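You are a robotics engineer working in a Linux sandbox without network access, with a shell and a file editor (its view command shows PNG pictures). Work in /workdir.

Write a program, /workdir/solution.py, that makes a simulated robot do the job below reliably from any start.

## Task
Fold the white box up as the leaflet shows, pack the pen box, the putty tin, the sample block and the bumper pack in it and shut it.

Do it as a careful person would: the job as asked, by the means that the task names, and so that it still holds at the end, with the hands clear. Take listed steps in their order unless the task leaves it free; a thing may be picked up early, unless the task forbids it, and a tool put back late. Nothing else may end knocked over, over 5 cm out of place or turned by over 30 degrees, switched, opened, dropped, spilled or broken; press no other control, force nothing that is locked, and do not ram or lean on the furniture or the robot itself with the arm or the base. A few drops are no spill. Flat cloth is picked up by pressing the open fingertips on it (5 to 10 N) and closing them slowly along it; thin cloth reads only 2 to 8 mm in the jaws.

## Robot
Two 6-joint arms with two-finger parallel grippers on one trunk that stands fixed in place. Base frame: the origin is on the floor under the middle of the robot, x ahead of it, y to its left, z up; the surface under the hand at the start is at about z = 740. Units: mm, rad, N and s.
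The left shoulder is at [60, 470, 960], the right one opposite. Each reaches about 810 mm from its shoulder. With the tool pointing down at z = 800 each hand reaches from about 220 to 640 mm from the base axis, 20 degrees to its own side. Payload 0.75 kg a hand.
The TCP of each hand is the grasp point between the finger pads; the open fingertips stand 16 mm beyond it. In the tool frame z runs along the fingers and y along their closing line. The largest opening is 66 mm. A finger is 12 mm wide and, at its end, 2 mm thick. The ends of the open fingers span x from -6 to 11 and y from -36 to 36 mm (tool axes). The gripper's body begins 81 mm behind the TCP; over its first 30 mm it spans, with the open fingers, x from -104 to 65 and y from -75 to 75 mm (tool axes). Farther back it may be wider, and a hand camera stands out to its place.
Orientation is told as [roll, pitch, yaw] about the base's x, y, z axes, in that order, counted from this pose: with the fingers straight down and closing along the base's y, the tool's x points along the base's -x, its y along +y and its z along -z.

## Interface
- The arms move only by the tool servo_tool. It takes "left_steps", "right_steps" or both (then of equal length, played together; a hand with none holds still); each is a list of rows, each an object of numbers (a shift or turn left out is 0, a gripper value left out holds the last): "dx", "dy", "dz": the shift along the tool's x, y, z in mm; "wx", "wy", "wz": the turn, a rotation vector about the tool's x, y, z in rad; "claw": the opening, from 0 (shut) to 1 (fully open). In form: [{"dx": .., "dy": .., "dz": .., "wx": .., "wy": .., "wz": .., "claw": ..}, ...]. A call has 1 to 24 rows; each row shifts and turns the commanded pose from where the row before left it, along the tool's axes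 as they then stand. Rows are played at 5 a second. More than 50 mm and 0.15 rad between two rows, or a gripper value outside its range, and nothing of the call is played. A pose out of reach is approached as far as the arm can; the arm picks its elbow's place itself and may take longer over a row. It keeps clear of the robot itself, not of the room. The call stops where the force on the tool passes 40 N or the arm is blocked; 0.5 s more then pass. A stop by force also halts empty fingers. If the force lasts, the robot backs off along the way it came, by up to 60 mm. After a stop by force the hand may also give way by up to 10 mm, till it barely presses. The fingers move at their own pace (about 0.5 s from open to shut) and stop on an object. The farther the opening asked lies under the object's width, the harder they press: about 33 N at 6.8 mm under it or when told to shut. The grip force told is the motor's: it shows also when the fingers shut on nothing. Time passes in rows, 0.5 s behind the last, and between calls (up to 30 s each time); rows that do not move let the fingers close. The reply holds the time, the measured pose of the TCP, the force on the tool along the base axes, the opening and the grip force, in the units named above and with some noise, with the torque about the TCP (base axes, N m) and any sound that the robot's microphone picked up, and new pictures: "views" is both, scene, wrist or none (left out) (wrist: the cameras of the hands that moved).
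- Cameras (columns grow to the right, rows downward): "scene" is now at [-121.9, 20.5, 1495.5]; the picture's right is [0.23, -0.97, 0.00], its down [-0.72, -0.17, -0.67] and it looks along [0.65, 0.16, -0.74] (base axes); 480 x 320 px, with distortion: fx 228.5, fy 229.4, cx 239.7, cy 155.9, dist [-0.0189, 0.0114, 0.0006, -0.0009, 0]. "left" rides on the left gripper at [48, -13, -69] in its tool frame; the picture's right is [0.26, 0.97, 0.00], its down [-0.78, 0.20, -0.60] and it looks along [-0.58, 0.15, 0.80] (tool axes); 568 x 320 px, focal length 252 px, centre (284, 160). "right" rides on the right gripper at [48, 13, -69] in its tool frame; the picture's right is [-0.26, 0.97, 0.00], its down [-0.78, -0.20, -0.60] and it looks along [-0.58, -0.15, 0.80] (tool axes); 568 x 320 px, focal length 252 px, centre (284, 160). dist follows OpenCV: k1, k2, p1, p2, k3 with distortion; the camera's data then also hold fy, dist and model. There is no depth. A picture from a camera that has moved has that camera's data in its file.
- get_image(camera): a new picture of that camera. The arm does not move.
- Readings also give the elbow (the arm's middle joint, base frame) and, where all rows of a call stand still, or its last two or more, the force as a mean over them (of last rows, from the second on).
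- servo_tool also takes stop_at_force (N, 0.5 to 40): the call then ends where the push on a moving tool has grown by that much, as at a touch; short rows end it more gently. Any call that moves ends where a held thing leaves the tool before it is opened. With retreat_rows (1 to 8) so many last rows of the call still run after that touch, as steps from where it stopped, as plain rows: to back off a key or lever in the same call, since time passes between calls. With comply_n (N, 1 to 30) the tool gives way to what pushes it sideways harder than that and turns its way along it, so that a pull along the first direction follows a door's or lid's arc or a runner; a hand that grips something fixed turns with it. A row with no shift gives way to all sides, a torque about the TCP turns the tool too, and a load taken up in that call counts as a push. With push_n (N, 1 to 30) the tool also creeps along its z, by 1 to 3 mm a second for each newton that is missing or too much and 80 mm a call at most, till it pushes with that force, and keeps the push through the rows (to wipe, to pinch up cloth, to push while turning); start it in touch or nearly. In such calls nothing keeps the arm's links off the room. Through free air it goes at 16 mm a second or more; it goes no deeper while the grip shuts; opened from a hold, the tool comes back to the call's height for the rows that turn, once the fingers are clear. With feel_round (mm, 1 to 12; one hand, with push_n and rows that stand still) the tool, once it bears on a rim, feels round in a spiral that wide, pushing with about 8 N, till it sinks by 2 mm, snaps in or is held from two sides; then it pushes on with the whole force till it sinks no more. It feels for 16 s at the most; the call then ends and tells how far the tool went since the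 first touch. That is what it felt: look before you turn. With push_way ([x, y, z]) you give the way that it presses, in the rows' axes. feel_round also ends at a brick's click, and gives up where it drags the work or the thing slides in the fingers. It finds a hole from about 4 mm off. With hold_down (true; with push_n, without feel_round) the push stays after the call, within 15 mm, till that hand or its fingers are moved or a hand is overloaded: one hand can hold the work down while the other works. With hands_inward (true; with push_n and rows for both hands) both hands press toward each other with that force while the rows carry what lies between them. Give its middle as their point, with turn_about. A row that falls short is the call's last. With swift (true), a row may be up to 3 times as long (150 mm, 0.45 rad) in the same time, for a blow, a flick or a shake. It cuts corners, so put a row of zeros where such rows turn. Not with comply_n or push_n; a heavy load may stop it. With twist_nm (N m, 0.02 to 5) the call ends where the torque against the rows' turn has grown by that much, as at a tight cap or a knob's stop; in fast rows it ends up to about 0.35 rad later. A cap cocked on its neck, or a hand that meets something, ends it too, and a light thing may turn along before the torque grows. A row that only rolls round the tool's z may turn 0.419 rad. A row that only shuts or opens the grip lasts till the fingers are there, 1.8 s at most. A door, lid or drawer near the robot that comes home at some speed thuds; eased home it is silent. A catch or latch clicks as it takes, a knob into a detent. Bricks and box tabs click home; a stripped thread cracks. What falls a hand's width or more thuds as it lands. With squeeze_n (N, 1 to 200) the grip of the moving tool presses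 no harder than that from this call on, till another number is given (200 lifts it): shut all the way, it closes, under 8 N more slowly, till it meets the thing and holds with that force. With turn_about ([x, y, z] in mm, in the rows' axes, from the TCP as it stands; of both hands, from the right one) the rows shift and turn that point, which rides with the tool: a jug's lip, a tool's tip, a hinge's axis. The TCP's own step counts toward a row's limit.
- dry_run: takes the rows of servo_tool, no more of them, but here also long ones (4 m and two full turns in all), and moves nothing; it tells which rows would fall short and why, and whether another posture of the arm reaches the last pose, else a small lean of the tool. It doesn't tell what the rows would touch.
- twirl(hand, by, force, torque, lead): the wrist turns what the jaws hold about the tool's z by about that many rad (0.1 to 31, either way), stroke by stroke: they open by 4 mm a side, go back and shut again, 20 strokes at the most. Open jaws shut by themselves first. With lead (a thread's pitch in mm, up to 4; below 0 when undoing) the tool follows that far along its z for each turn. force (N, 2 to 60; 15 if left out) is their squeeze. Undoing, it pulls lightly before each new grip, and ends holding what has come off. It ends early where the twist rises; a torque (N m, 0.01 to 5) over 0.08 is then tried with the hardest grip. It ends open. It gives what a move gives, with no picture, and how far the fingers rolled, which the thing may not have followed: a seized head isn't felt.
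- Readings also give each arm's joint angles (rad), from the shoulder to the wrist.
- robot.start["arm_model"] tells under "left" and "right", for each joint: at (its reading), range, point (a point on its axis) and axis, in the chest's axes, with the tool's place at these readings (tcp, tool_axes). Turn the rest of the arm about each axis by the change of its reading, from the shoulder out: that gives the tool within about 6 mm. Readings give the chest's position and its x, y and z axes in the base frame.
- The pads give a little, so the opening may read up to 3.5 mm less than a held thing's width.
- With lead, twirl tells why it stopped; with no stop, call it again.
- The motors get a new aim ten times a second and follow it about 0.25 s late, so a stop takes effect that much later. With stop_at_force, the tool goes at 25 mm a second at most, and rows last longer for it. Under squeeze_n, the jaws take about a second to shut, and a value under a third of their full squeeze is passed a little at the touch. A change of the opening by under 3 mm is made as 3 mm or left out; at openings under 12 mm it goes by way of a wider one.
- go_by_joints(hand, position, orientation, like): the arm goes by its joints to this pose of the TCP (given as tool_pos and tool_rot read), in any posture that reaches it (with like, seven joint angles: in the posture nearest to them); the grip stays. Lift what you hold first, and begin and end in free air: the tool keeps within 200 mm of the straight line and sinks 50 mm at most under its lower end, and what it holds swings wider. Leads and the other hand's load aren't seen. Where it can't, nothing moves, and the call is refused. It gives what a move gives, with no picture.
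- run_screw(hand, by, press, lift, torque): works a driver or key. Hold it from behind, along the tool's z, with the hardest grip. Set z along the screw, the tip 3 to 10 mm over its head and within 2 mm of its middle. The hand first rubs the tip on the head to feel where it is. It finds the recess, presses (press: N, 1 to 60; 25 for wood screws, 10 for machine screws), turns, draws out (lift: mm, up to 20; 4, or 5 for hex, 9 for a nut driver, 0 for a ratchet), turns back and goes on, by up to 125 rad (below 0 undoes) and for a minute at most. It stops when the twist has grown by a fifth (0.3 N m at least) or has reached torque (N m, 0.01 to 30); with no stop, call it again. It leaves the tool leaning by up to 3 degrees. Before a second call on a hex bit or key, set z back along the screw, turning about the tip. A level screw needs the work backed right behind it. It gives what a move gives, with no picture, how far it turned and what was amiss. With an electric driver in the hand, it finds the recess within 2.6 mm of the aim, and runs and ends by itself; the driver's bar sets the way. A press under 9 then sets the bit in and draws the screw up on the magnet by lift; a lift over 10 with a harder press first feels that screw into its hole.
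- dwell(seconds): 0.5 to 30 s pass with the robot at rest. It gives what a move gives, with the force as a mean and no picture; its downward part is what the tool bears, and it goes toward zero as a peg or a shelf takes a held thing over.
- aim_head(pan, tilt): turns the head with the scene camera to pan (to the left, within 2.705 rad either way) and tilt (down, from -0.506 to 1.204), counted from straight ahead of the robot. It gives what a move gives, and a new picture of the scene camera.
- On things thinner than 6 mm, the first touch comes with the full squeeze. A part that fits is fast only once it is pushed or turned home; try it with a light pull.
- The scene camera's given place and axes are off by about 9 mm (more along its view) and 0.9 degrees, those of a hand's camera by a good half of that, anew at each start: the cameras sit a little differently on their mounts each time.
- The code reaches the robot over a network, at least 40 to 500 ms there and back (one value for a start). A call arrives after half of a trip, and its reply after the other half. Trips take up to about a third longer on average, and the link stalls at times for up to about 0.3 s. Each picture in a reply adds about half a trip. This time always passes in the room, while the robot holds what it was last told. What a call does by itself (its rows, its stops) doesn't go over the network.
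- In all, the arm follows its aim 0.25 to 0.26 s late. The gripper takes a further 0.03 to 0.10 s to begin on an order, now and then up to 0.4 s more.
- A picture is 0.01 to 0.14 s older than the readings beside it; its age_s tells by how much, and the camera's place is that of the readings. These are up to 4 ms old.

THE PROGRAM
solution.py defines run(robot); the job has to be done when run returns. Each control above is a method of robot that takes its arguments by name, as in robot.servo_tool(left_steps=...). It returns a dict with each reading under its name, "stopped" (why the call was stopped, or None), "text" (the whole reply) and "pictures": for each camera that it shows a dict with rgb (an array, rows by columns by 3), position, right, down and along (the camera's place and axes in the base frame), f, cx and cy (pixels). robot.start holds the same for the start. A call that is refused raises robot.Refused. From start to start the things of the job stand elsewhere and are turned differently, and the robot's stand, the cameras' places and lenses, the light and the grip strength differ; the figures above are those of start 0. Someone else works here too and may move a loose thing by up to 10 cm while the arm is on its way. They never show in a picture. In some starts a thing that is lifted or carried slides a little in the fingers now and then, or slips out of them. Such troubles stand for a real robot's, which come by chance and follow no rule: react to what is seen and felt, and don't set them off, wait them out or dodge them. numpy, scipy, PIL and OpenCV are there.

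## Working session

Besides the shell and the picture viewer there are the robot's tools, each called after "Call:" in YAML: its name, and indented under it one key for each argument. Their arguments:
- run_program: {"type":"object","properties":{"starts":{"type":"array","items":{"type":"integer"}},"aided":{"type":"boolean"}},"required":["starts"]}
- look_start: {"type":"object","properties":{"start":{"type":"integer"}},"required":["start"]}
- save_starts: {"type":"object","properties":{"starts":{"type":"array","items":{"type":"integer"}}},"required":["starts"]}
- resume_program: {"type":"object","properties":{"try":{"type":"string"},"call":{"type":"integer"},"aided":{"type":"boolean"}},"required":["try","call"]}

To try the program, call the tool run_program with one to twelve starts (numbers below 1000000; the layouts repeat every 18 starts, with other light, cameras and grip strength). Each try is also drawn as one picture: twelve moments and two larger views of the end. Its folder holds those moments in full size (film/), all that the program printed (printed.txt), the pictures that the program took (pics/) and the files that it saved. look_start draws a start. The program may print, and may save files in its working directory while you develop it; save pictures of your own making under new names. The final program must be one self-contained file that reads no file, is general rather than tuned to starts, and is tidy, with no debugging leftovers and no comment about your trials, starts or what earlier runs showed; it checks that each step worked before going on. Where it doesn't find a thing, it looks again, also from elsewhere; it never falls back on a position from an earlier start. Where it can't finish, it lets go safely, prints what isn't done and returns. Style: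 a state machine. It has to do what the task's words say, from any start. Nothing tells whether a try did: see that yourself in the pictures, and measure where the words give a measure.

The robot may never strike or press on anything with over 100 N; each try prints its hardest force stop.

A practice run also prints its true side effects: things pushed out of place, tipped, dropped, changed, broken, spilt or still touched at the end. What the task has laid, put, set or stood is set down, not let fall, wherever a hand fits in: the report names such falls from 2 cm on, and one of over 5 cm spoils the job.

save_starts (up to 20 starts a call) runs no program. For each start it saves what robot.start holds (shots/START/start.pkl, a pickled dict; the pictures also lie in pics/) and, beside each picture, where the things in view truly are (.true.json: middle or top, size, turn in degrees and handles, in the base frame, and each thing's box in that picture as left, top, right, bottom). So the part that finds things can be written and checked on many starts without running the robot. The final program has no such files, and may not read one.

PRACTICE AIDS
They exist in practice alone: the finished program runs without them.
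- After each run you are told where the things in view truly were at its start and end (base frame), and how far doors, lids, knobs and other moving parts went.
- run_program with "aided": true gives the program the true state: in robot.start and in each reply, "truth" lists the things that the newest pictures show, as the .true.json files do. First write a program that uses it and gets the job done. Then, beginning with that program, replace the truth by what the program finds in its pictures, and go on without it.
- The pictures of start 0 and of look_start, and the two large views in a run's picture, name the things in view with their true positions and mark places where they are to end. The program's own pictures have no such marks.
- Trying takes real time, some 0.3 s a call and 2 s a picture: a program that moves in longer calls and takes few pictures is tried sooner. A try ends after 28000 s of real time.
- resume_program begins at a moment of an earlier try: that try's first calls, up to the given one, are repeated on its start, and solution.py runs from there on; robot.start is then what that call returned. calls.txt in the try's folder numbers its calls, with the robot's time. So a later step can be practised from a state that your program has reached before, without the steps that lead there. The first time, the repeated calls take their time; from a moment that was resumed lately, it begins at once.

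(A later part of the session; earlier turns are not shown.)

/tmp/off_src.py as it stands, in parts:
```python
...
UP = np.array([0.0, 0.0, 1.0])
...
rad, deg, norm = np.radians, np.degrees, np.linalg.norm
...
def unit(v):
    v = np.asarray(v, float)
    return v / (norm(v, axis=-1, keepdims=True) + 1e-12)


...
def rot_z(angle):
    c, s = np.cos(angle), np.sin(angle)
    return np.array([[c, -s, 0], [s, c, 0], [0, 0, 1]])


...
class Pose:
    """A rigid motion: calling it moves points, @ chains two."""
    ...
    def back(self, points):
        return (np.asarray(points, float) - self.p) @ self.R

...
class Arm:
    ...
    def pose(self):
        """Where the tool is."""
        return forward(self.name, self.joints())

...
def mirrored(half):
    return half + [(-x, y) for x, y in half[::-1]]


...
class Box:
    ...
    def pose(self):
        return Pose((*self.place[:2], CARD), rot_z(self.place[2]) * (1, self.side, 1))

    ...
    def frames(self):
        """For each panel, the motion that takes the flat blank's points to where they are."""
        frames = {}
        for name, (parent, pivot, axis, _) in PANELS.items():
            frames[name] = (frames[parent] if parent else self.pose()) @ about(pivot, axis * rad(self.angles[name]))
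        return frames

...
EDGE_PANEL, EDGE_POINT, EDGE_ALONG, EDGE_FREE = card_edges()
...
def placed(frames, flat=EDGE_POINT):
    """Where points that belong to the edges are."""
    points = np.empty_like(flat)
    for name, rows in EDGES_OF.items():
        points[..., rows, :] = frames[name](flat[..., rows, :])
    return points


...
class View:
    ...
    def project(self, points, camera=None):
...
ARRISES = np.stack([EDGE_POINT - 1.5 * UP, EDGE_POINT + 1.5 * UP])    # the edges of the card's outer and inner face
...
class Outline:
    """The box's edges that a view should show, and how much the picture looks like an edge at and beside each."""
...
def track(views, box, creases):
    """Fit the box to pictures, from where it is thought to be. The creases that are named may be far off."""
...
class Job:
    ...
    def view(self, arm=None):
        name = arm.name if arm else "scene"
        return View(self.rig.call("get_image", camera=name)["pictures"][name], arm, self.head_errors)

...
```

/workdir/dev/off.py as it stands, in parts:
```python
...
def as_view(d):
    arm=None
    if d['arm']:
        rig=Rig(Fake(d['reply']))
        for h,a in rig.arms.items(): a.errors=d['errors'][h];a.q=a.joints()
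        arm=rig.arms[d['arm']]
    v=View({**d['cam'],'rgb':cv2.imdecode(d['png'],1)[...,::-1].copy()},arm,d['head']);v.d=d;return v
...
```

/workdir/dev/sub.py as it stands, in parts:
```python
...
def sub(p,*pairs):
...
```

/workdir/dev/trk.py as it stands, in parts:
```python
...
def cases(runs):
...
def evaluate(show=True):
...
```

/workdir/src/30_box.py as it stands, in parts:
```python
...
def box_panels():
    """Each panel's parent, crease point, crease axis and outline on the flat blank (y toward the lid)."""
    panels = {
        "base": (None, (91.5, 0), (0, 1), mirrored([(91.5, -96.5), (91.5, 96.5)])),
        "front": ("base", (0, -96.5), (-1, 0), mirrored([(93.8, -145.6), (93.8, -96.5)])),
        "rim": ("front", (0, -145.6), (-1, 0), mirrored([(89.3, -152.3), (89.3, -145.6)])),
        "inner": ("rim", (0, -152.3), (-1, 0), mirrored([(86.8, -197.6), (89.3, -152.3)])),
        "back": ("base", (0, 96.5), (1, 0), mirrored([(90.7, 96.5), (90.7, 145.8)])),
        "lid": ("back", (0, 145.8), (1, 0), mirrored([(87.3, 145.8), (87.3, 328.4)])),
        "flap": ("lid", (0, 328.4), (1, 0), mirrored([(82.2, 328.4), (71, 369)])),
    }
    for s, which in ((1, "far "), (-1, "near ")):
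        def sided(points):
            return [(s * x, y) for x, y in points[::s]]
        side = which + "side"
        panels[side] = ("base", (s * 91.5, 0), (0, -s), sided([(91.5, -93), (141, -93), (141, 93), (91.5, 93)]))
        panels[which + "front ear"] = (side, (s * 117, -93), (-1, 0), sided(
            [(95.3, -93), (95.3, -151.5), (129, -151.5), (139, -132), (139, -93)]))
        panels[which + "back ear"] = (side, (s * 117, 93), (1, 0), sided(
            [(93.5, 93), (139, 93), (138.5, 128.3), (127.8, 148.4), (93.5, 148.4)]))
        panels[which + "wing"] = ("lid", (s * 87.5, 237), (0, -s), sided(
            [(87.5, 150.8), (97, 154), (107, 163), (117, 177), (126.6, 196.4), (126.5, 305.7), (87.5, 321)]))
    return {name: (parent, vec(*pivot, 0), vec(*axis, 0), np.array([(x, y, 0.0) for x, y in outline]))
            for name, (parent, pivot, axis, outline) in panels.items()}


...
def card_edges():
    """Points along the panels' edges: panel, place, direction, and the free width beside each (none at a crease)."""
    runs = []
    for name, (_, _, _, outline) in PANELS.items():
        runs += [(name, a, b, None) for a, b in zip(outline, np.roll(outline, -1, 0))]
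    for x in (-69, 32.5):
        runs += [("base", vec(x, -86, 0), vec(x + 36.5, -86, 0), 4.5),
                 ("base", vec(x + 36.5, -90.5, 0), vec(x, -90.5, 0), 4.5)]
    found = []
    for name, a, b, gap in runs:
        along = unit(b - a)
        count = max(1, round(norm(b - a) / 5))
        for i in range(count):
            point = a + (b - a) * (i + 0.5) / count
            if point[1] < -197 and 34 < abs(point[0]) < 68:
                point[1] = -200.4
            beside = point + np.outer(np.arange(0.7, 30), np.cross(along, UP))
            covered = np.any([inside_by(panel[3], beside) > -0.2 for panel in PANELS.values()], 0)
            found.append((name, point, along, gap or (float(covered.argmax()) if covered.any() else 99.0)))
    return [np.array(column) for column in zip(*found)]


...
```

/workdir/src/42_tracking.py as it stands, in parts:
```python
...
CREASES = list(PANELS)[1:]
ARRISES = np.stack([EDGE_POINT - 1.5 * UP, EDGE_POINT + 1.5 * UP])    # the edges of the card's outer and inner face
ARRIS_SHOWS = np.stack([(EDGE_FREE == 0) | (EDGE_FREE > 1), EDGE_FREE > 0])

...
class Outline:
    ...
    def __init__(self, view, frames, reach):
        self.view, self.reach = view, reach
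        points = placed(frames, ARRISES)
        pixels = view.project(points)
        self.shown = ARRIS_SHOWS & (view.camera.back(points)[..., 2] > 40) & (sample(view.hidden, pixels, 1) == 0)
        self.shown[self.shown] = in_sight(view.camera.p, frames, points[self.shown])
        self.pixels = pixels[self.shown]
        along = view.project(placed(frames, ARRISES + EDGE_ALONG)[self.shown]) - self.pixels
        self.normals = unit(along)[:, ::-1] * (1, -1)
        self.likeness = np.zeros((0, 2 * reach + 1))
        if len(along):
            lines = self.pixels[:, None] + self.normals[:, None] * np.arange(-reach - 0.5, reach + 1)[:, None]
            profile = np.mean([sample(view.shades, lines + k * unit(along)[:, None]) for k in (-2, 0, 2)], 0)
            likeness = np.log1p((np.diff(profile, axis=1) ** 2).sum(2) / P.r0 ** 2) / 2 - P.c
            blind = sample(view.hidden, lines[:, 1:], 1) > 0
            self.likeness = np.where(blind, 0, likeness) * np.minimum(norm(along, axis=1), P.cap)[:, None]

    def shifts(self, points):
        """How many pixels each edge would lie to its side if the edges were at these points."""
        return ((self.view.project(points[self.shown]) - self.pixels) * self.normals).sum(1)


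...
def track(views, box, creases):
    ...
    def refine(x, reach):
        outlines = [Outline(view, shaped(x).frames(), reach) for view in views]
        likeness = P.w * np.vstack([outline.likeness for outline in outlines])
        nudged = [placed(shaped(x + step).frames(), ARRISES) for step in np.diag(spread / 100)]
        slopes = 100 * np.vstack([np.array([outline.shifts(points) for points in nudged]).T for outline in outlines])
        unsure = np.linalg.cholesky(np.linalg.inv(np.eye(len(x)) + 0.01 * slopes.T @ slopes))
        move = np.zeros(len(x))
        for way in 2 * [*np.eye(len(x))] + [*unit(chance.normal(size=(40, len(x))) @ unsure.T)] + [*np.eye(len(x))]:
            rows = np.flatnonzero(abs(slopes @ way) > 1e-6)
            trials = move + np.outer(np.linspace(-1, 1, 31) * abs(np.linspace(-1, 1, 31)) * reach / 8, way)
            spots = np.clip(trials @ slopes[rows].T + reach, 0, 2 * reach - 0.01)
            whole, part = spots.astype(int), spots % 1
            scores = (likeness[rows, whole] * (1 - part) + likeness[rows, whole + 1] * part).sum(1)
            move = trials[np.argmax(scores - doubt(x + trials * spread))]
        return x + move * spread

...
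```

```bash
cd /workdir; cat src/75_packing.py src/80_main.py; cat dev/harness.py dev/build.py dev/off.py dev/trk.py dev/bad.py dev/sub.py dev/sum.sh dev/log.sh
```

```text
# ---------------------------------------------------------------- states: getting ready and packing

SLOTS = {"sample block": (-34, -38, 0), "bumper pack": (42, -38, 0), "pen box": (0, 60, 0), "putty tin": (0, 16, 90)}
SQUEEZE = 10


def plan_carry(job, arm, thing, goal):
    """The keys at which an arm takes a thing and sets it down."""
    others = [other for other in job.things.values() if other.name != thing.name]
    opening = min(thing.size[1] + 24, JAW)

    def stroke(sideways, lean, spin, flip, end):
        R = frame(vec(np.sin(rad(lean)), 0, -np.cos(rad(lean))), vec(0, flip, 0))
        spot = (6.5 - thing.size[2] / 2) * UP
        taking = thing.pose.R @ rot_z(rad(spin)) @ turn(vec(rad(sideways), 0, 0)) @ R
        take = tip_at(thing.pose(spot) + opening / 2 * abs(rad(sideways)) * UP, taking, opening=opening)
        put = tip_at(goal.pose(spot), goal.pose.R @ rot_z(rad(end)) @ R, opening=thing.size[1] + 8)
        tips = take.pose([fingertip(opening + 12, side) for side in (1, -1)])
        crowded = any(other.distance(tips).min() < 12 for other in others)
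        return [] if crowded else [take, put, take.shifted(50 * UP), put.shifted(80 * UP)]

    return job.plan(arm, stroke, (0, 7, -7, 14, -14), (20, 28, 12, 35, 0, 42),
                    range(0, 360, 30 if thing.round else 180), FLIPS, (0, 180))[:2]


def carry(job, name, goal):
    """Take a thing from where it is and set it down where the function goal says."""
    rig = job.rig
    arm = min(job.arms, key=lambda arm: norm(job.things[name].pose.p - SHOULDER[arm.name]))
    job.rest(job.other(arm))
    for _ in range(4):
        thing = job.look_at(arm, name)
        take, put = plan_carry(job, arm, thing, goal)
        job.travel(arm, posture(arm.name, take.pose.shifted(50 * UP)), take.opening)
        if job.still_there(arm, thing):
            break
    else:
        raise Trouble(f"the {name} doesn't stay where it was seen")
    rig.follow(arm, take)
    rig.grip(arm, 0.0, SQUEEZE)
    rig.wait(1)
    require(-5 < arm.opening() - thing.size[1] < 4, f"the {name} is not in the jaws")
    del job.things[name]
    arm.load = Thing(name, put.pose.inverse() @ goal.pose)
    rig.follow(arm, arm.key().shifted(60 * UP), step=12)
    job.travel(arm, posture(arm.name, put.pose.shifted(80 * UP)), 0.0)
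    rig.follow(arm, Key(put.pose).shifted(12 * UP))
    rig.follow(arm, Key(put.pose.shifted(arm.lag() * (1, 1, 0) + UP)), step=4)
    rig.follow(arm, arm.key(push=-7 * UP))
    arm.load, job.things[name] = None, goal
    rig.grip(arm, put.opening)
    job.leave(arm, 75 * UP)
    return arm


def survey(job):
    """Find the blank, and learn the arms' and the cameras' errors from pictures of it."""
    rig = job.rig
    for arm in job.arms:
        rig.anchor(arm, REST[arm.name])
    rig.call("aim_head", pan=0.0, tilt=0.85)
    views = [job.view()]
    job.box = find_blank(views[0])
    require(job.box, "the flat box is not to be seen")
    job.leaflet = find_leaflet(views[0], job.box)
    job.find_things()
    for arm in job.arms:
        for q in survey_postures(arm, job.box, job.obstacles(arm)):
            job.travel(arm, q)
            views.append(job.view(arm))
        job.rest(arm)
    job.head_errors, miss = calibrate(views + [job.view()], job.arms, job.box)
    require(miss < 1.5, "the pictures of the blank don't agree")
    foot = job.leaflet((0, 0, 0))[0] - 150 * abs(job.leaflet.R[1, 0])
    job.station = vec(np.clip(foot - 225, 405, 420), -15 * job.box.side, 0)
    return clear_table


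def in_the_way(job, first, points):
    """Whether the blank, on its way by the first place to its station, or a hand at its edges comes to these points."""
    for place in [*np.linspace(job.box.place, first, 6), *np.linspace(first, job.station, 10)]:
        local = job.box.moved(place).pose().back(points)
        if any((inside_by(outline, local) > -25).any() for _, _, _, outline in PANELS.values()):
            return True
    x, y = abs(local[:, 0]), local[:, 1]
    pried = norm(job.box.moved(first).pose().back(points) - (-150, 15, 0), axis=1) < 65
    return bool((pried | ((x < 70) & (y > -285) & (y < 455)) | ((x < 175) & (y > -200) & (y < 330))).any())


def clear_table(job):
    """Set aside those of the four things that lie where the box will be folded, or so far off that they are hard to reach."""
    job.find_blank()
    job.find_things()
    first = first_place(job.box)
    for name, thing in list(job.things.items()):
        if in_the_way(job, first, thing.rim()) or min(norm(thing.pose.p - p) for p in SHOULDER.values()) > 635:
            side = np.sign(thing.pose.p[1])
            places = [lying(name, x, side * y, 0) for x in range(380, 601, 20) for y in range(330, 551, 20)]
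            free = [place for place in places if not in_the_way(job, first, place.rim() - (0, 20 * side, 0)) and all(
                other.distance(place.rim()).min() > 40 and place.distance(other.rim()).min() > 40
                for other in job.things.values() if other is not thing)]
            require(free, f"there is no room to set the {name} aside")
            job.rest(carry(job, name, min(free, key=lambda place: norm(place.pose.p - thing.pose.p))))
            return clear_table
    return bring_blank


def packed(job, thing):
    """Whether a thing lies on the box's floor, clear of where wings and flap come down."""
    local = job.box.pose().back(thing.rim())
    return bool((abs(local[:, :2]) < 79).all() and (local[:, 2] < 42).all())


def pack(job):
    job.rest(job.hands()[0])
    job.look(arm=job.hands()[1], at=(0, 20, 20))
    job.rest(job.hands()[1])
    job.find_things()
    for name, (x, y, yaw) in SLOTS.items():
        if not packed(job, job.things[name]):
            slot = lying(name, *job.box.pose()((x, y * job.box.side, 0))[:2], job.box.place[2] + rad(yaw), TABLE + 3)
            require(packed(job, job.look_at(carry(job, name, slot), name)), f"the {name} doesn't lie in the box")
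    return stand_lid


# ---------------------------------------------------------------- the state machine

TRIES = 4


def back_off(job):
    """Let go of everything and bring both hands clear."""
    rig = job.rig
    for arm in job.arms:
        with contextlib.suppress(Trouble, rig.robot.Refused):
            arm.holding = arm.load = None
            rig.follow(arm, Key(arm.pose(), push=SLACK))
            if arm.pose().p[2] < TABLE + 200:
                rig.grip(arm, min(arm.opening() + 14, JAW))
                rig.follow(arm, arm.key().drawn(35), arm.key().drawn(50).shifted(35 * UP))
    for arm in job.arms:
        with contextlib.suppress(Trouble, rig.robot.Refused):
            job.rest(arm)


def run(robot):
    """Each state does one step, checks it and returns the next. A state that fails is tried again."""
    job, state, failures = Job(robot), survey, collections.Counter()
    while state:
        try:
            state = state(job)
        except (Trouble, robot.Refused) as trouble:
            back_off(job)
            failures[state] += 1
            if failures[state] == TRIES:
                print(f"Not done: stopped at '{state.__name__}', because {trouble}.")
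                return
    print("The box is folded, packed and shut.")


# ---- development harness
import pickle, base64, time, traceback
np.set_printoptions(precision=1,suppress=True,linewidth=200,legacy='1.25')
LOG=open('log.txt','w')
def note(*a): print(*a,file=LOG,flush=True)
def TRUE():
    l,r=('near','far')[::DEV.job.box.side if DEV.job and DEV.job.box else 1]
    d={'front wall':'front','wall top':'rim','inner wall':'inner','back wall':'back','lid':'lid','lid flap':'flap'}
    return {**{f'{a} {k}':f'{b} {v}' for k,v in (('side','side'),('front ear','front ear'),('back ear','back ear'),('lid wing','wing')) for a,b in(('left',l),('right',r))},**d}
SHORT=lambda n:n.replace('near ','n').replace('far ','f').replace('front ear','fe').replace('back ear','be').replace('side','s').replace('wing','w')
class DEV: n=0; truth={}; fresh=set(); job=None; snaps={}; views=[]; said={}; gauge=None; stop=None; tries=1; eyes=False; state=''
def true_angles(fresh=False): return {v:DEV.truth['white box '+k]['now'] for k,v in TRUE().items() if 'white box '+k in (DEV.fresh if fresh else DEV.truth)}
def tsum(full=False):
    now={SHORT(k):round(v) for k,v in true_angles().items()};b=DEV.truth.get('white box')
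    if b: now['B']='(%.0f,%.0f,y%.0f,t%.0f)'%(*b['centre'][:2],b['yaw'],b['tilt'])
    for n in SIZES:
        t=DEV.truth.get(n)
        if t and not full: now[n[:3]]='(%.0f,%.0f,%.0f,y%.0f,t%.0f)'%(*t['centre'],t['yaw'],t['tilt'])
    s=' '.join(f'{k}={v}' for k,v in now.items() if (v not in(0,1,-1) if full else v!=DEV.said.get(k,0)))
    DEV.said.update(now);return s
def pickled(v):
    if isinstance(v,Arm): return ('@arm',v.name)
    if isinstance(v,dict): return {pickled(k):pickled(x) for k,x in v.items()}
    if isinstance(v,list): return [pickled(x) for x in v]
    if isinstance(v,np.ndarray): return v.copy()
    if type(v).__name__ in('Pose','Box','Thing'): return ('@obj',type(v).__name__,pickled(v.__dict__))
    return v
def unpickled(v,job=None):
    if isinstance(v,tuple) and len(v) and isinstance(v[0],str) and v[0]=='@arm': return job.rig.arms[v[1]]
    if isinstance(v,tuple) and len(v) and isinstance(v[0],str) and v[0]=='@obj':
        c=globals()[v[1]];o=c.__new__(c);o.__dict__.update(unpickled(v[2],job));getattr(o,'angles',{}).setdefault('base',0);return o
    if isinstance(v,dict): return {unpickled(k,job):unpickled(x,job) for k,x in v.items()}
    if isinstance(v,list): return [unpickled(x,job) for x in v]
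    return v
def mark(name):
    job=DEV.job
    job.rig.call('dwell',seconds=0.5)
    while name in DEV.snaps: name+='+'
    DEV.snaps[name]={'n':DEV.n,'job':pickled({k:v for k,v in job.__dict__.items() if k!='rig'}),'arms':{h:pickled({k:v for k,v in a.__dict__.items() if k!='rig'}) for h,a in job.rig.arms.items()},'truth':dict(DEV.truth),'gauge':pickled(DEV.gauge),'state':name.rstrip('+')}
    pickle.dump(DEV.snaps,open('snaps.pkl','wb'));note('====',name,'call',DEV.n,'t',round(job.rig.reply['time']),tsum(True))
def absorb(r):
    if 'truth' in r: DEV.fresh={t['name'] for t in r['truth']};DEV.truth.update({t['name']:t for t in r['truth']})
_call=Rig.call
def _logged(self,control,**kw):
    r=_call(self,control,**kw);DEV.n+=1;absorb(r)
    extra=[l for l in r['text'].split('\n') if 'heard' in l];s=''
    for h,a in self.arms.items():
        if h+'_steps' in kw:
            m,w=a.pose(),a.aim();B=DEV.job.box.pose() if DEV.job.box else Pose();I=lambda v:','.join('%.0f'%x for x in v)
            s+=f"{h[0].upper()}{len(kw[h+'_steps'])} {I(B.back(m(fingertip())))} e{I((m(fingertip())-w(fingertip()))@B.R)} P{I(a.push@B.R)} F{I(a.force()@B.R)} o{a.opening():.0f} g{r[h+'_grasp_force']:.0f}".replace('-0','0').replace(' P0,0,0','')
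        elif a.push.any() and norm(a.force()-DEV.said.get(h,0))>3: DEV.said[h]=a.force();extra.append('[%s F%.0f,%.0f,%.0f]'%(h[0],*a.force()))
    t=tsum()
    if s or t or extra: note('',DEV.n,s or control,'STOP '+r['stopped'][:85] if r['stopped'] else '',*extra,t)
    return r
Rig.call=_logged
_view=Job.view
def _seen(self,arm=None):
    v=_view(self,arm);v.n=DEV.n;v.fresh=set(DEV.fresh)
    DEV.views.append({'n':DEV.n,'state':DEV.state,'arm':arm and arm.name,'png':cv2.imencode('.jpg',v.rgb[...,::-1],[1,97,cv2.IMWRITE_JPEG_SAMPLING_FACTOR,cv2.IMWRITE_JPEG_SAMPLING_FACTOR_444])[1],'cam':{'f':v.focal[0],'fy':v.focal[1],'cx':v.centre[0]+.5,'cy':v.centre[1]+.5,'dist':v.dist,'position':v.given.p,'along':v.given.R[:,2],'down':v.given.R[:,1]},'reply':{k:x for k,x in self.rig.reply.items() if k not in('pictures','truth','text')},'errors':{h:a.errors.copy() for h,a in self.rig.arms.items()},'head':self.head_errors.copy(),'box':pickled(self.box),'things':pickled(self.things),'leaflet':pickled(self.leaflet),'truth':dict(DEV.truth),'fresh':set(DEV.fresh),'push':arm and arm.push})
    return v
Job.view=_seen
_best=Job.best
def _noted(self,arm,stroke,*c):
    o=_best(self,arm,stroke,*c);note('  best',arm.name[0],getattr(stroke,'func',stroke).__qualname__.replace('.<locals>',''),o,round(self.obstacles(arm).ease(stroke(*o)),2));return o
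Job.best=_noted
def true_box(side,fresh):
    A=[];Bp=[];Z=Box((0,0,0),side,true_angles())
    for k,v in TRUE().items():
        if 'white box '+k in fresh and PANELS[v][0]=='base': A.append(Z.crease(v).p[:2]);Bp.append(DEV.truth['white box '+k]['pivot'][:2])
    for k in ('lid','lid flap'):
        if {'white box '+k,'white box lid','white box back wall'}<=fresh: A.append(Z.crease(TRUE()[k]).p[:2]);Bp.append(DEV.truth['white box '+k]['pivot'][:2])
    b=DEV.truth['white box'];c=np.array(b['centre'][:2]);place=vec(*c,wrap(rad(b['yaw'])+(side<0)*np.pi))
    if len(A)>=3:
        A=np.array(A);Bp=np.array(Bp);a,b=A-A.mean(0),Bp-Bp.mean(0)
        yaw=np.arctan2((a[:,0]*b[:,1]-a[:,1]*b[:,0]).sum(),(a*b).sum());place=vec(*(Bp.mean(0)-rot_z(yaw)[:2,:2]@A.mean(0)),yaw)
    return Box(place,side,true_angles())
def gauged(box):
    P=DEV.gauge@box.pose();return box.moved((*P.p[:2],np.arctan2(P.R[1,0],P.R[0,0])))
def true_thing(name):
    t=DEV.truth[name];return Thing(name,(DEV.gauge or Pose())@Pose(t['centre'],rot_z(rad(t['yaw']))))
_calibrate=calibrate
def calibrate(views,arms,box):
    r=_calibrate(views,arms,box)
    if DEV.truth: DEV.gauge=box.pose()@true_box(box.side,DEV.fresh).pose().inverse()
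    note('  calibrated',round(r[1],2),box.place[:2],DEV.gauge and DEV.gauge(box.pose().p)-box.pose().p);return r
def run(robot):
    job=DEV.job=Job(robot);absorb(robot.start);state=survey;failures=collections.Counter()
    s=SNAP and pickle.loads(base64.b64decode(SNAP))
    if s and robot.start.get('time',1)>0:
        job.__dict__.update(unpickled(s['job'],job));DEV.n=s['n'];DEV.truth=s['truth'];DEV.gauge=unpickled(s['gauge']);state=globals()[s['state']]
        for h,a in job.rig.arms.items(): a.__dict__.update(unpickled(s['arms'][h],job))
    first=True
    while state:
        DEV.state=state.__name__
        if not first: mark(state.__name__)
        first=False
        if state.__name__==DEV.stop: break
        try: state=state(job)
        except (Trouble,robot.Refused) as trouble:
            note('!!!!',DEV.state,DEV.n,repr(trouble)[:200],[f'{f.name}:{f.lineno}' for f in traceback.extract_tb(trouble.__traceback__)[1:4]],tsum(True));failures[state]+=1
            if failures[state]>=DEV.tries: job.view();job.view(job.arms[0]);job.view(job.arms[1]);break
            back_off(job);state=getattr(trouble,'then',None) or state
        except Exception: note('!!!!',traceback.format_exc()[-700:]);break
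    else: mark('end')
    pickle.dump(DEV.views,open('views.pkl','wb'))
# usage: build.py [-r runprefix mark] [-a] [code ...]   (no args: the final program)
import sys,glob,pickle,base64
s=''.join(open(f).read() for f in sorted(glob.glob('/workdir/src/*.py')))
a=sys.argv[1:];snap=None
if a:
    s+=open('/workdir/dev/harness.py').read()
    if a[0]=='-r':
        d=glob.glob('/workdir/runs/'+a[1]+'*')[0]
        m=pickle.load(open(d+'/snaps.pkl','rb'))[a[2]];snap=base64.b64encode(pickle.dumps(m));print('resume',d,'call',m['n']);a=a[3:]
    for x in a: s+=open('/workdir/dev/aided.py').read() if x=='-a' else open(x).read() if x.endswith('.py') else x+'\n'
    s+=f'\nSNAP={snap!r}\n'
compile(s,'solution.py','exec');open('/workdir/solution.py','w').write(s)
# offline helpers: exec(open('/workdir/dev/off.py').read())
import os,sys,glob,pickle,json,time
os.chdir('/tmp')
_s=''.join(open(f).read() for f in sorted(glob.glob('/workdir/src/*.py')));open('/tmp/off_src.py','w').write(_s)
exec(compile(_s,'/tmp/off_src.py','exec'))
_h=open('/workdir/dev/harness.py').read();exec(_h[_h.index('def pickled'):_h.index('def mark')]);exec(_h[_h.index('SHORT='):_h.index('class DEV')])
np.set_printoptions(precision=1,suppress=True,linewidth=200,legacy='1.25')
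class Fake:
    def __init__(s,r): s.start=r
def shot(n):
    r=pickle.load(open(f'/workdir/shots/{n}/start.pkl','rb'));truth={}
    for f in glob.glob(f'/workdir/shots/{n}/pics/*.true.json'):
        j=json.load(open(f))
        for t in j if isinstance(j,list) else j['things']: truth[t['name']]=t
    return r,truth
def records(run): return pickle.load(open(glob.glob(f'/workdir/runs/{run}*')[0]+'/views.pkl','rb'))
def as_view(d):
    arm=None
    if d['arm']:
        rig=Rig(Fake(d['reply']))
        for h,a in rig.arms.items(): a.errors=d['errors'][h];a.q=a.joints()
        arm=rig.arms[d['arm']]
    v=View({**d['cam'],'rgb':cv2.imdecode(d['png'],1)[...,::-1].copy()},arm,d['head']);v.d=d;return v
def sheet(ims,cols,name='a'):
    h=max(i.shape[0] for i in ims);w=max(i.shape[1] for i in ims);ims=[np.pad(np.uint8(i),((0,h-i.shape[0]),(0,w-i.shape[1]),(0,0))) for i in ims]
    ims+=[ims[0]*0]*(-len(ims)%cols)
    cv2.imwrite(f'/workdir/pics/{name}.png',np.vstack([np.hstack(ims[i:i+cols]) for i in range(0,len(ims),cols)])[...,::-1])
def label(im,t): im=np.ascontiguousarray(np.uint8(im));cv2.putText(im,str(t),(3,14),0,.45,(255,0,0),1);return im
exec(open('/workdir/dev/off.py').read())
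def cases(runs):
    out=[]
    for p in runs:
      for d in sorted(glob.glob(f'/workdir/runs/{p}*')):
        R={r['n']:r for r in pickle.load(open(d+'/views.pkl','rb'))};cnt=collections.Counter()
        for r in R.values():
            if 'track' in r and len(r['track'][0])>1 and 'true' in r:
                cnt[r['state']]+=1;out.append((os.path.basename(d).replace('start',''),r['n'],f"{r['state']}{cnt[r['state']]}",[R[n] for n in r['track'][0]],r['track'][1],unpickled(r['track'][2]),unpickled(r['true'])))
    return out
def overlay(v,box,k=2,col=(255,0,0)):
    im=cv2.resize(v.rgb,None,fx=k,fy=k,interpolation=cv2.INTER_CUBIC)
    for b,c in zip(box if isinstance(box,list) else [box],[col,(0,90,255)]):
        for p in Outline(v,b.frames(),0).pixels: cv2.circle(im,tuple(np.int32(((p+.5)*k-.5)*16)),12,c,-1,cv2.LINE_AA,4)
    return im
def one(i):
    run,n,st,vs,cr,prior,true=C[i];t=time.process_time();b=track([as_view(d) for d in vs],prior,cr)
    return np.r_[(b.place-true.place)*(1,1,57.3),[b.angles[k]-true.angles[k] for k in CREASES]],time.process_time()-t,b.place,b.angles
def evaluate(show=True):
    import multiprocessing as mp
    with mp.Pool(2) as pool: res=pool.map(one,range(len(C)))
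    E=np.array([r[0] for r in res]);by=collections.defaultdict(list)
    for c,e in zip(C,E): by[c[2]].append(e)
    if show:
      for st,e in by.items():
        e=np.array(e);cr=[c[4] for c in C if c[2]==st][0];w=lambda v:v[abs(v).argmax()]
        print(f'{st:18}{len(e):2} xy rms {np.sqrt((e[:,:2]**2).sum(1).mean()):.1f} max {norm(e[:,:2],axis=1).max():.1f} yaw {abs(e[:,2]).max():.1f} ',' '.join(f"{SHORT(k)}{'*'*(k in cr)}={np.median(e[:,3+j]):.0f}/{w(e[:,3+j]):.0f}" for j,k in enumerate(CREASES) if k in cr or abs(e[:,3+j]).max()>6))
    A=np.array([abs(e[3+j]) for c,e in zip(C,E) for j,k in enumerate(CREASES) if k in c[4] and k not in('rim','inner')]);d=norm(E[:,:2],axis=1)
    print('n',len(C),'xy med %.2f p95 %.2f >3: %d'%(np.median(d),np.percentile(d,95),(d>3).sum()),'ang med %.2f >5: %d >10: %d of %d'%(np.median(A),(A>5).sum(),(A>10).sum(),len(A)),'t %.2f'%np.mean([r[1] for r in res]))
    return res
# show the worst cases of the last evaluation
exec(open('/workdir/dev/trk.py').read())
C=cases(sys.argv[1].split(','));res=pickle.load(open('/tmp/res.pkl','rb'));ims=[];pick=sys.argv[2:]
for c,r in zip(C,res):
    bad={SHORT(k):round(r[0][3+j]) for j,k in enumerate(CREASES) if k in c[4] and abs(r[0][3+j])>8}
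    if bad or norm(r[0][:2])>4.5: print(c[:3],bad,r[0][:3])
    if f'{c[0]}:{c[1]}' in pick:
        for d in c[3]:
            v=as_view(d);b=Box(r[2],c[6].side,r[3])
            if not d['arm']: ims.append(label(overlay(v,b,3)[330:810,290:1142],c[:3]))
            else: ims.append(cv2.resize(overlay(v,b,3),None,fx=.5,fy=.5,interpolation=cv2.INTER_AREA))
if ims: sheet([cv2.resize(i,None,fx=.75,fy=.75,interpolation=cv2.INTER_AREA) for i in ims],3)
import glob
def sub(p,*pairs):
    p=(glob.glob('/workdir/src/'+p+'*')+glob.glob('/workdir/dev/'+p+'*'))[0];s=open(p).read()
    for a,b in zip(pairs[::2],pairs[1::2]):
        if isinstance(a,tuple):
            i=s.index(a[0]);j=s.index(a[1],i+1) if a[1] else len(s);s=s[:i]+b+s[j:]
        else:
            assert a in s,(p,a);s=s.replace(a,b)
    open(p,'w').write(s)
# usage: sum.sh n  : outcome of the last n runs
for d in $(ls -d /workdir/runs/* | tail -${1:-1}); do echo "## $(basename $d)"; grep '^!!!!' -A${2:-0} $d/log.txt | grep -v '^--' | cut -c1-330; grep '^====' $d/log.txt | tail -1; done
# usage: log.sh [run|-] [from-state [to-state]]
d=$(ls -d /workdir/runs/${1#-}* | tail -1); echo $d
if [ -n "$2" ]; then sed -n "/^==== $2/,/^==== ${3:-zzz}/p" $d/log.txt; else cat $d/log.txt; fi | tr -s ' ' | sed -E "${K:-s/ (sam|bum|pen|put)=\([^)]*\)//g}" | cut -c1-${W:-170}
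```

```bash
cd /workdir/dev; cp -r ../src /tmp/src_bak1; python3 - <<'E'
from sub import sub
sub('30_','mirrored([(86.8, -197.6), (89.3, -152.3)])','mirrored([(86.8, -198.6), (89.3, -152.3)])',
 'mirrored([(90.7, 96.5), (90.7, 145.8)])','mirrored([(91.2, 96.5), (91.2, 145.8)])',
 '[(95.3, -93), (95.3, -151.5), (129, -151.5), (139, -132), (139, -93)]','[(95.3, -93), (95.3, -152.3), (129, -152.3), (139, -132), (139, -93)]',
 '(138.5, 128.3), (127.8, 148.4), (93.5, 148.4)','(138.5, 129), (128, 149), (93.5, 149)',
 'point[1] < -197 and','point[1] < -198 and','point[1] = -200.4','point[1] = -201.2')
sub('42_',('ARRISES = ','ARRIS_SHOWS'),'''ARRISES = np.stack([EDGE_POINT + np.where(EDGE_FREE[:, None] > 0, cut * UP, folded * UP + 0.9 * np.cross(EDGE_ALONG, UP))
                    for cut, folded in ((-0.5, -1.5), (0.9, 1.5))])    # the edges of the card's outer and inner face
''',
'''        self.pixels = pixels[self.shown]
        along = view.project(placed(frames, ARRISES + EDGE_ALONG)[self.shown]) - self.pixels
        self.normals = unit(along)[:, ::-1] * (1, -1)
''','''        along = view.project(placed(frames, ARRISES + EDGE_ALONG)[self.shown]) - pixels[self.shown]
        self.normals = unit(along)[:, ::-1] * (1, -1)
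        self.phase = (np.arange(len(along)) * 0.618 % 1 - 0.5) * min(reach, 1)
        self.pixels = pixels[self.shown] - self.normals * self.phase[:, None]
''',
'''        return ((self.view.project(points[self.shown]) - self.pixels) * self.normals).sum(1)''','''        return ((self.view.project(points[self.shown]) - self.pixels) * self.normals).sum(1) - self.phase''',
'''        move = np.zeros(len(x))
''','''        move, middles = np.zeros(len(x)), reach + np.concatenate([outline.phase for outline in outlines])
''','slopes[rows].T + reach,','slopes[rows].T + middles[rows],')
E
cat > /tmp/ev.py <<'E'
exec(open('/workdir/dev/trk.py').read()); C=cases(['097','098','099']); res=evaluate(); pickle.dump(res,open('/tmp/res.pkl','wb'))
E
OMP_NUM_THREADS=1 python3 /tmp/ev.py
```

```text
raise_near_side1   7 xy rms 1.1 max 1.7 yaw 0.6  
raise_near_side2   7 xy rms 2.3 max 2.8 yaw 0.6  fs*=55/61 ns*=1/2
raise_far_side1    7 xy rms 1.3 max 1.8 yaw 0.9  fs*=1/38
raise_far_side2    7 xy rms 1.7 max 2.6 yaw 0.5  fs*=0/-2 ns*=6/6
fold_front_ears1   7 xy rms 1.5 max 2.2 yaw 0.8  fs*=2/4 ffe*=1/2 ns*=2/3 nfe*=1/2
crease_rim1        7 xy rms 1.2 max 1.9 yaw 1.4  fs=2/7
crease_rim2        7 xy rms 1.7 max 2.6 yaw 0.8  
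crease_rim3        7 xy rms 2.1 max 2.8 yaw 0.5  front*=0/2 rim*=2/2 inner*=-1/-2 fs*=3/4 ns*=1/3
roll_front1        7 xy rms 2.4 max 3.1 yaw 0.7  
roll_front2        7 xy rms 2.0 max 3.4 yaw 0.7  ffe=-5/-8
lock_front1        6 xy rms 3.5 max 4.5 yaw 0.6  rim=-1/8 inner=-3/-10 fs*=3/4 ns*=1/4
lock_front2        6 xy rms 3.4 max 5.1 yaw 0.8  rim=-2/15 inner=1/-17 fs*=3/4 ns*=-1/1
fold_back_ears1    5 xy rms 2.3 max 3.5 yaw 0.6  
fold_back_ears2    5 xy rms 2.5 max 3.8 yaw 0.7  fbe*=-0/2 nbe*=-2/-2
raise_back1        5 xy rms 2.1 max 3.1 yaw 0.4  back*=-0/-1 lid*=-1/1 flap*=23/86
raise_back2        5 xy rms 2.8 max 3.7 yaw 0.7  back*=1/3 lid*=-1/-4 flap*=-2/10
raise_back3        5 xy rms 1.9 max 3.2 yaw 0.7  back*=-5/-6 lid*=4/7 flap*=1/8 fw*=0/8 nw*=0/8
crease_wings1      5 xy rms 2.4 max 3.4 yaw 0.6  back*=-1/3 lid*=2/-3 nw*=1/1
crease_wings2      5 xy rms 2.0 max 3.6 yaw 0.6  back*=1/4 lid*=-1/-5 fw*=1/2
crease_wings3      5 xy rms 2.0 max 3.7 yaw 0.7  back*=1/3 lid*=-1/-3 flap*=-0/-1 nbe=-1/-6
fold_wings1        4 xy rms 2.6 max 4.2 yaw 0.5  back*=1/3 lid*=-1/-3 nw*=1/2
fold_wings2        3 xy rms 1.9 max 2.7 yaw 0.4  back*=2/3 lid*=-2/-2 fw*=2/5
fold_wings3        3 xy rms 2.8 max 3.3 yaw 0.6  back*=-0/2 lid*=-2/-18 flap*=-0/-0
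pack1              3 xy rms 2.6 max 3.1 yaw 0.6  lid=0/18
stand_lid1         3 xy rms 2.8 max 3.3 yaw 0.2  back*=2/2 lid*=-2/-2 flap*=2/7
stand_lid2         3 xy rms 3.3 max 4.9 yaw 0.3  back*=1/1 lid*=3/4 flap*=1/-12
shut_lid1          4 xy rms 3.9 max 6.1 yaw 0.4  lid*=1/2 flap*=-3/-4
shut_lid2          4 xy rms 2.9 max 4.1 yaw 0.6  lid*=1/-4 flap*=-7/-11 fbe=-0/12 nbe=0/7
inspect1           3 xy rms 2.0 max 3.0 yaw 0.6  back=6/40 lid*=39/42 flap*=84/87 fs=1/6 fbe=6/11 nbe=7/11
shut_lid3          1 xy rms 2.5 max 2.5 yaw 0.4  lid*=-1/-1 flap*=31/31 fbe=11/11 nbe=6/6
n 153 xy med 1.90 p95 4.11 >3: 27 ang med 1.52 >5: 39 >10: 21 of 291 t 0.70
```

```bash
cd /workdir/dev; cat > /tmp/ev2.py <<'E'
exec(open('/workdir/dev/trk.py').read()); C=cases(['097','098','099'])
import multiprocessing as mp
def f(i):
    run,n,st,vs,cr,prior,true=C[i];out=[]
    for d in vs:
        v=as_view(d);k=len(Outline(v,true.frames(),0).pixels)
        b=track([v],true,()) if k>20 else true
        e=(b.place-true.place);out.append([*((np.r_[e[:2],0]@true.pose().R)[:2]),e[2]*57.3,k,0 if d['arm'] is None else norm(d['push'])])
    return out
with mp.Pool(2) as p: R=np.array(p.map(f,range(len(C))))
for st in dict.fromkeys(c[2] for c in C):
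    r=R[[c[2]==st for c in C]]
    print(f'{st:18}',' | '.join('%5.1f±%.1f %5.1f±%.1f %4.1f n%3d p%2d'%(np.mean(r[:,j,0]),np.std(r[:,j,0]),np.mean(r[:,j,1]),np.std(r[:,j,1]),np.mean(r[:,j,2]),np.median(r[:,j,3]),np.median(r[:,j,4])) for j in range(3)))
E
OMP_NUM_THREADS=1 python3 /tmp/ev2.py
```

```text
raise_near_side1     0.9±0.7   0.5±0.6  0.1 n444 p 0 |   0.1±0.5   0.2±0.4  0.0 n  7 p24 |   0.2±0.6   0.1±0.8  0.2 n211 p 0
raise_near_side2    -0.4±0.8   0.4±0.6  0.1 n313 p 0 |  -0.4±0.8   1.7±1.1 -0.1 n 48 p 0 |  -0.7±0.8   1.2±1.6  0.1 n202 p 0
raise_far_side1     -0.4±0.9   0.3±0.7  0.1 n405 p 0 |  -1.4±2.2   1.6±1.1  0.2 n 40 p28 |  -0.3±1.6   0.8±0.9 -0.1 n175 p 0
raise_far_side2     -0.6±0.6   0.5±0.8  0.1 n478 p 0 |  -3.0±2.7   0.5±1.1  0.1 n 67 p28 |  -1.3±2.4  -0.2±0.9 -0.0 n184 p 0
fold_front_ears1    -0.5±0.7   0.4±0.7  0.2 n492 p 0 |  -1.0±1.1   2.9±3.4  0.1 n 75 p28 |  -1.1±2.1   1.5±1.3 -0.0 n301 p 0
crease_rim1          1.5±0.7   0.1±0.6  0.4 n392 p 0 |   1.4±2.7  -2.1±3.6  0.5 n168 p 0 |  -2.8±2.6  -0.4±1.4  0.2 n 81 p10
crease_rim2          0.6±1.0  -0.0±0.8  0.2 n396 p 0 |  -0.4±1.1   1.4±1.2  0.1 n 77 p26 |  -2.3±1.8   0.4±1.8  0.6 n 80 p10
crease_rim3          1.0±1.0   2.6±1.1  0.1 n489 p 0 |  -1.5±2.4   1.8±0.7  0.0 n 86 p26 |  -1.8±1.6   2.1±2.1 -0.1 n225 p 0
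roll_front1          0.4±1.5   2.3±0.8  0.0 n468 p 0 |   0.7±0.7   2.0±1.2  0.1 n 45 p27 |  -0.5±1.6   2.5±1.2 -0.1 n224 p 0
roll_front2          0.5±0.8   1.4±0.6  0.1 n315 p 0 |  -0.2±0.4   0.2±1.4 -0.1 n 83 p 0 |  -0.2±1.1   0.6±1.6  0.2 n 38 p27
lock_front1          0.2±0.9   1.2±0.6  0.1 n465 p 0 |  -0.4±1.8   3.4±1.6  0.0 n324 p 0 |  -2.6±2.2   2.6±1.6  0.3 n154 p 0
lock_front2          0.7±1.0   1.1±1.0  0.1 n481 p 0 |  -0.4±1.3   1.4±1.6 -0.1 n297 p 0 |   0.1±0.9   1.6±1.1 -0.0 n197 p 0
fold_back_ears1      1.0±0.6   1.5±0.5  0.1 n418 p 0 |   0.3±1.0   1.7±1.2 -0.1 n207 p 0 |  -0.8±1.3   0.0±0.5  0.1 n 40 p26
fold_back_ears2      1.2±0.7   1.8±0.8  0.1 n467 p 0 |  -0.3±0.7   2.4±1.6 -0.3 n301 p 0 |   1.0±1.5   2.0±2.1  0.0 n 69 p26
raise_back1          1.1±0.7   1.8±0.7  0.0 n468 p 0 |   0.7±1.2   1.5±1.0 -0.3 n112 p 0 |   0.9±1.2   2.5±2.9 -0.0 n 66 p26
raise_back2          1.0±0.8   2.0±0.4  0.1 n533 p 0 |  -0.4±0.8   2.4±1.4 -0.3 n120 p 0 |   0.3±1.8   3.3±2.4 -0.1 n 63 p26
raise_back3          0.7±0.7   1.9±0.5  0.2 n526 p 0 |   1.0±0.8   0.6±2.1 -0.0 n440 p 0 |   0.2±1.5   0.6±1.3 -0.3 n 72 p26
crease_wings1        1.1±0.7   1.5±0.5  0.2 n573 p 0 |  -0.2±1.1   1.1±1.3 -0.2 n244 p 0 |   0.1±1.4   1.2±1.4 -0.3 n 86 p26
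crease_wings2        1.0±0.6   1.0±0.6  0.1 n682 p 0 |   0.8±0.5   1.3±0.8 -0.2 n468 p 0 |   1.1±1.0   1.1±2.1  0.0 n106 p26
crease_wings3        1.1±0.7   1.2±1.0  0.1 n633 p 0 |  -0.3±0.3   0.5±2.0 -0.3 n294 p 0 |   0.6±0.7   1.9±2.3 -0.1 n109 p26
fold_wings1          1.3±0.7   0.9±0.5 -0.2 n680 p 0 |   1.3±1.7   1.7±1.2 -0.0 n269 p 0 |   1.0±1.0   2.4±3.1 -0.1 n105 p25
fold_wings2          1.1±0.8   0.9±0.6 -0.5 n676 p 0 |   0.3±0.9   1.7±0.6 -0.1 n289 p 0 |   1.2±0.7   3.3±3.8 -0.2 n124 p26
fold_wings3          1.5±0.6   2.0±0.6  0.1 n652 p 0 |   0.6±1.3   1.5±0.5 -0.3 n385 p 0 |   1.5±1.5   4.9±3.1 -0.2 n106 p26
pack1                0.4±1.2   1.6±0.5 -0.1 n800 p 0 |  -0.5±1.0   2.1±0.9 -0.3 n350 p 0 |   0.0±0.0   0.0±0.0  0.0 n  0 p 0
stand_lid1           0.1±1.4   0.5±0.5 -0.1 n646 p 0 |  -0.3±0.6   2.0±0.9 -0.3 n311 p 0 |   1.8±0.5   1.5±0.4 -0.1 n 68 p 0
stand_lid2           0.8±0.9   1.4±0.4  0.3 n820 p 0 |   0.9±0.4  -0.9±0.8  0.0 n110 p 0 |  -1.0±0.9   1.7±0.5 -0.2 n376 p 0
shut_lid1           -0.0±0.8   1.5±0.2 -0.3 n519 p 0 |  -5.0±1.7   0.9±1.6 -0.2 n122 p 2 |   0.8±1.3   2.3±0.7  0.1 n149 p 0
shut_lid2            0.5±0.6   1.4±0.7 -0.0 n499 p 0 |  -2.8±0.5   0.7±1.3 -0.2 n117 p 3 |  -2.6±5.5   0.2±1.8 -0.2 n 92 p 0
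inspect1             1.2±1.0   1.3±0.7 -0.4 n766 p 0 |   0.0±0.0   0.0±0.0  0.0 n  0 p 0 |  -0.0±1.3   1.9±1.0 -0.0 n505 p 0
shut_lid3            0.5±0.0   1.3±0.0  0.2 n531 p 0 |  -3.5±0.0  -0.5±0.0 -0.4 n 89 p 1 |  -0.1±0.0   1.2±0.0 -0.3 n 53 p 0
```

```bash
cd /workdir/dev; cat > /tmp/ev3.py <<'E'
exec(open('/workdir/dev/trk.py').read()); C=cases(['098_start6'])
for run,n,st,vs,cr,prior,true in C:
    T=vs[-1]['truth'];b=T['white box'];B=Pose(b['centre'],rot_z(rad(b['yaw'])));fr=set().union(*[v['fresh'] for v in vs])
    print(f'{st:18}',(true.place[:2]-B.p[:2]),b['tilt'],*[B.back(T['white box '+k]['pivot'])[:2] if 'white box '+k in fr else '-' for k in ('front wall','back wall','left side','right side','lid','lid flap')])
E
python3 /tmp/ev3.py | head -20
```

```text
raise_near_side1   [ 3.7 -0.1] 0 [  0.7 -96.3] [-0.9 97.3] [-92.2  -1. ] [91.2  0.9] [ -1.4 146. ] -
raise_near_side2   [ 3.3 -1. ] 0 [  0. -97.] [-1. 96.] [-92.   0.] [91.  0.] [ -1. 145.] -
raise_far_side1    [ 4.3 -0.6] 0 [  1. -97.] [ 0. 97.] [-91.   0.] [92.  0.] [  0. 146.] -
raise_far_side2    [ 4.3 -1.3] 0 [  0. -97.] [ 1. 96.] [-91.   0.] [92. -1.] [  1. 145.] -
fold_front_ears1   [ 4.3 -0.7] 0 [  0. -97.] [ 1. 97.] [-91.   0.] [92.  0.] [  1. 146.] -
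crease_rim1        [ 4.3 -0.2] 1 [ -0.7 -96. ] [ 1.7 97. ] [-91.    1.6] [92.  -0.6] - -
crease_rim2        [ 4.  -0.5] 0 [ -0.7 -96. ] [ 0.7 97. ] [-91.    0.6] [92.  -0.6] - -
crease_rim3        [ 3.5 -0.7] 0 [ -0.7 -97. ] [ 0.7 97. ] [-92.    0.6] [91.  -0.6] [  0.5 146. ] -
roll_front1        [ 3.5 -0.4] 0 [ -0.7 -96. ] [ 0.7 97. ] [-92.    0.6] - [  0.5 146. ] -
roll_front2        [ 3.3 -1.1] 0 [  0.3 -97. ] [-0.3 96. ] [-92.   -0.4] [91.   0.4] [ -1.5 145. ] -
lock_front1        [ 3.6 -1.2] 0 [  0.3 -97. ] [-0.3 96. ] [-91.   -1.4] [91.   0.4] - -
lock_front2        [ 3.8 -1.3] 0 [  0.3 -97. ] [-0.3 96. ] [-91.   -1.4] [92.   0.4] [ -1.5 145. ] -
fold_back_ears1    [ 3.2 -1.2] 0 [ -1.1 -97.1] [ 0.  96.1] [-92.1  -0.2] [91.1 -0.8] [  0.6 145.2] [  1.2 328.4]
fold_back_ears2    [ 3.2 -0.5] 0 [ -1.  -96.1] [ 0.1 97.1] [-92.1   0.8] [91.1 -0.8] [  0.7 146.2] -
raise_back1        [ 3.2 -0.5] 0 [ -1.  -96.1] [ 0.1 97.1] [-92.1   0.8] [91.1 -0.8] [  0.7 146.2] -
raise_back2        [ 3.2 -1. ] 0 [ -1.1 -97.1] [ 0.  96.1] [-92.1   0.8] [91.1 -0.8] [  0.6 145.2] [  2.2 328.3]
raise_back3        [ 3.9 -1.1] 0 [ -0.1 -97.1] [ 0.  96.1] [-91.1  -0.2] [92.1 -0.8] [  0.3 140.2] [  0.9 265.3]
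crease_wings1      [ 3.2 -1. ] 0 [ -0.1 -97.1] [-1.  96.2] [-92.1  -0.2] [91.1  0.2] [ -0.7 140.2] [ -0.8 270.4]
crease_wings2      [ 3.4 -1.2] 0 [ -0.8 -97.2] [ 0.7 96.2] [-92.2   0.4] [91.1 -1.4] [  0.8 140.3] [  1.7 268.5]
crease_wings3      [ 3.4 -1.2] 0 [ -0.8 -97.2] [ 0.7 96.2] [-92.2   0.4] [91.1 -1.4] [  0.8 140.3] [  1.6 266.5]
```

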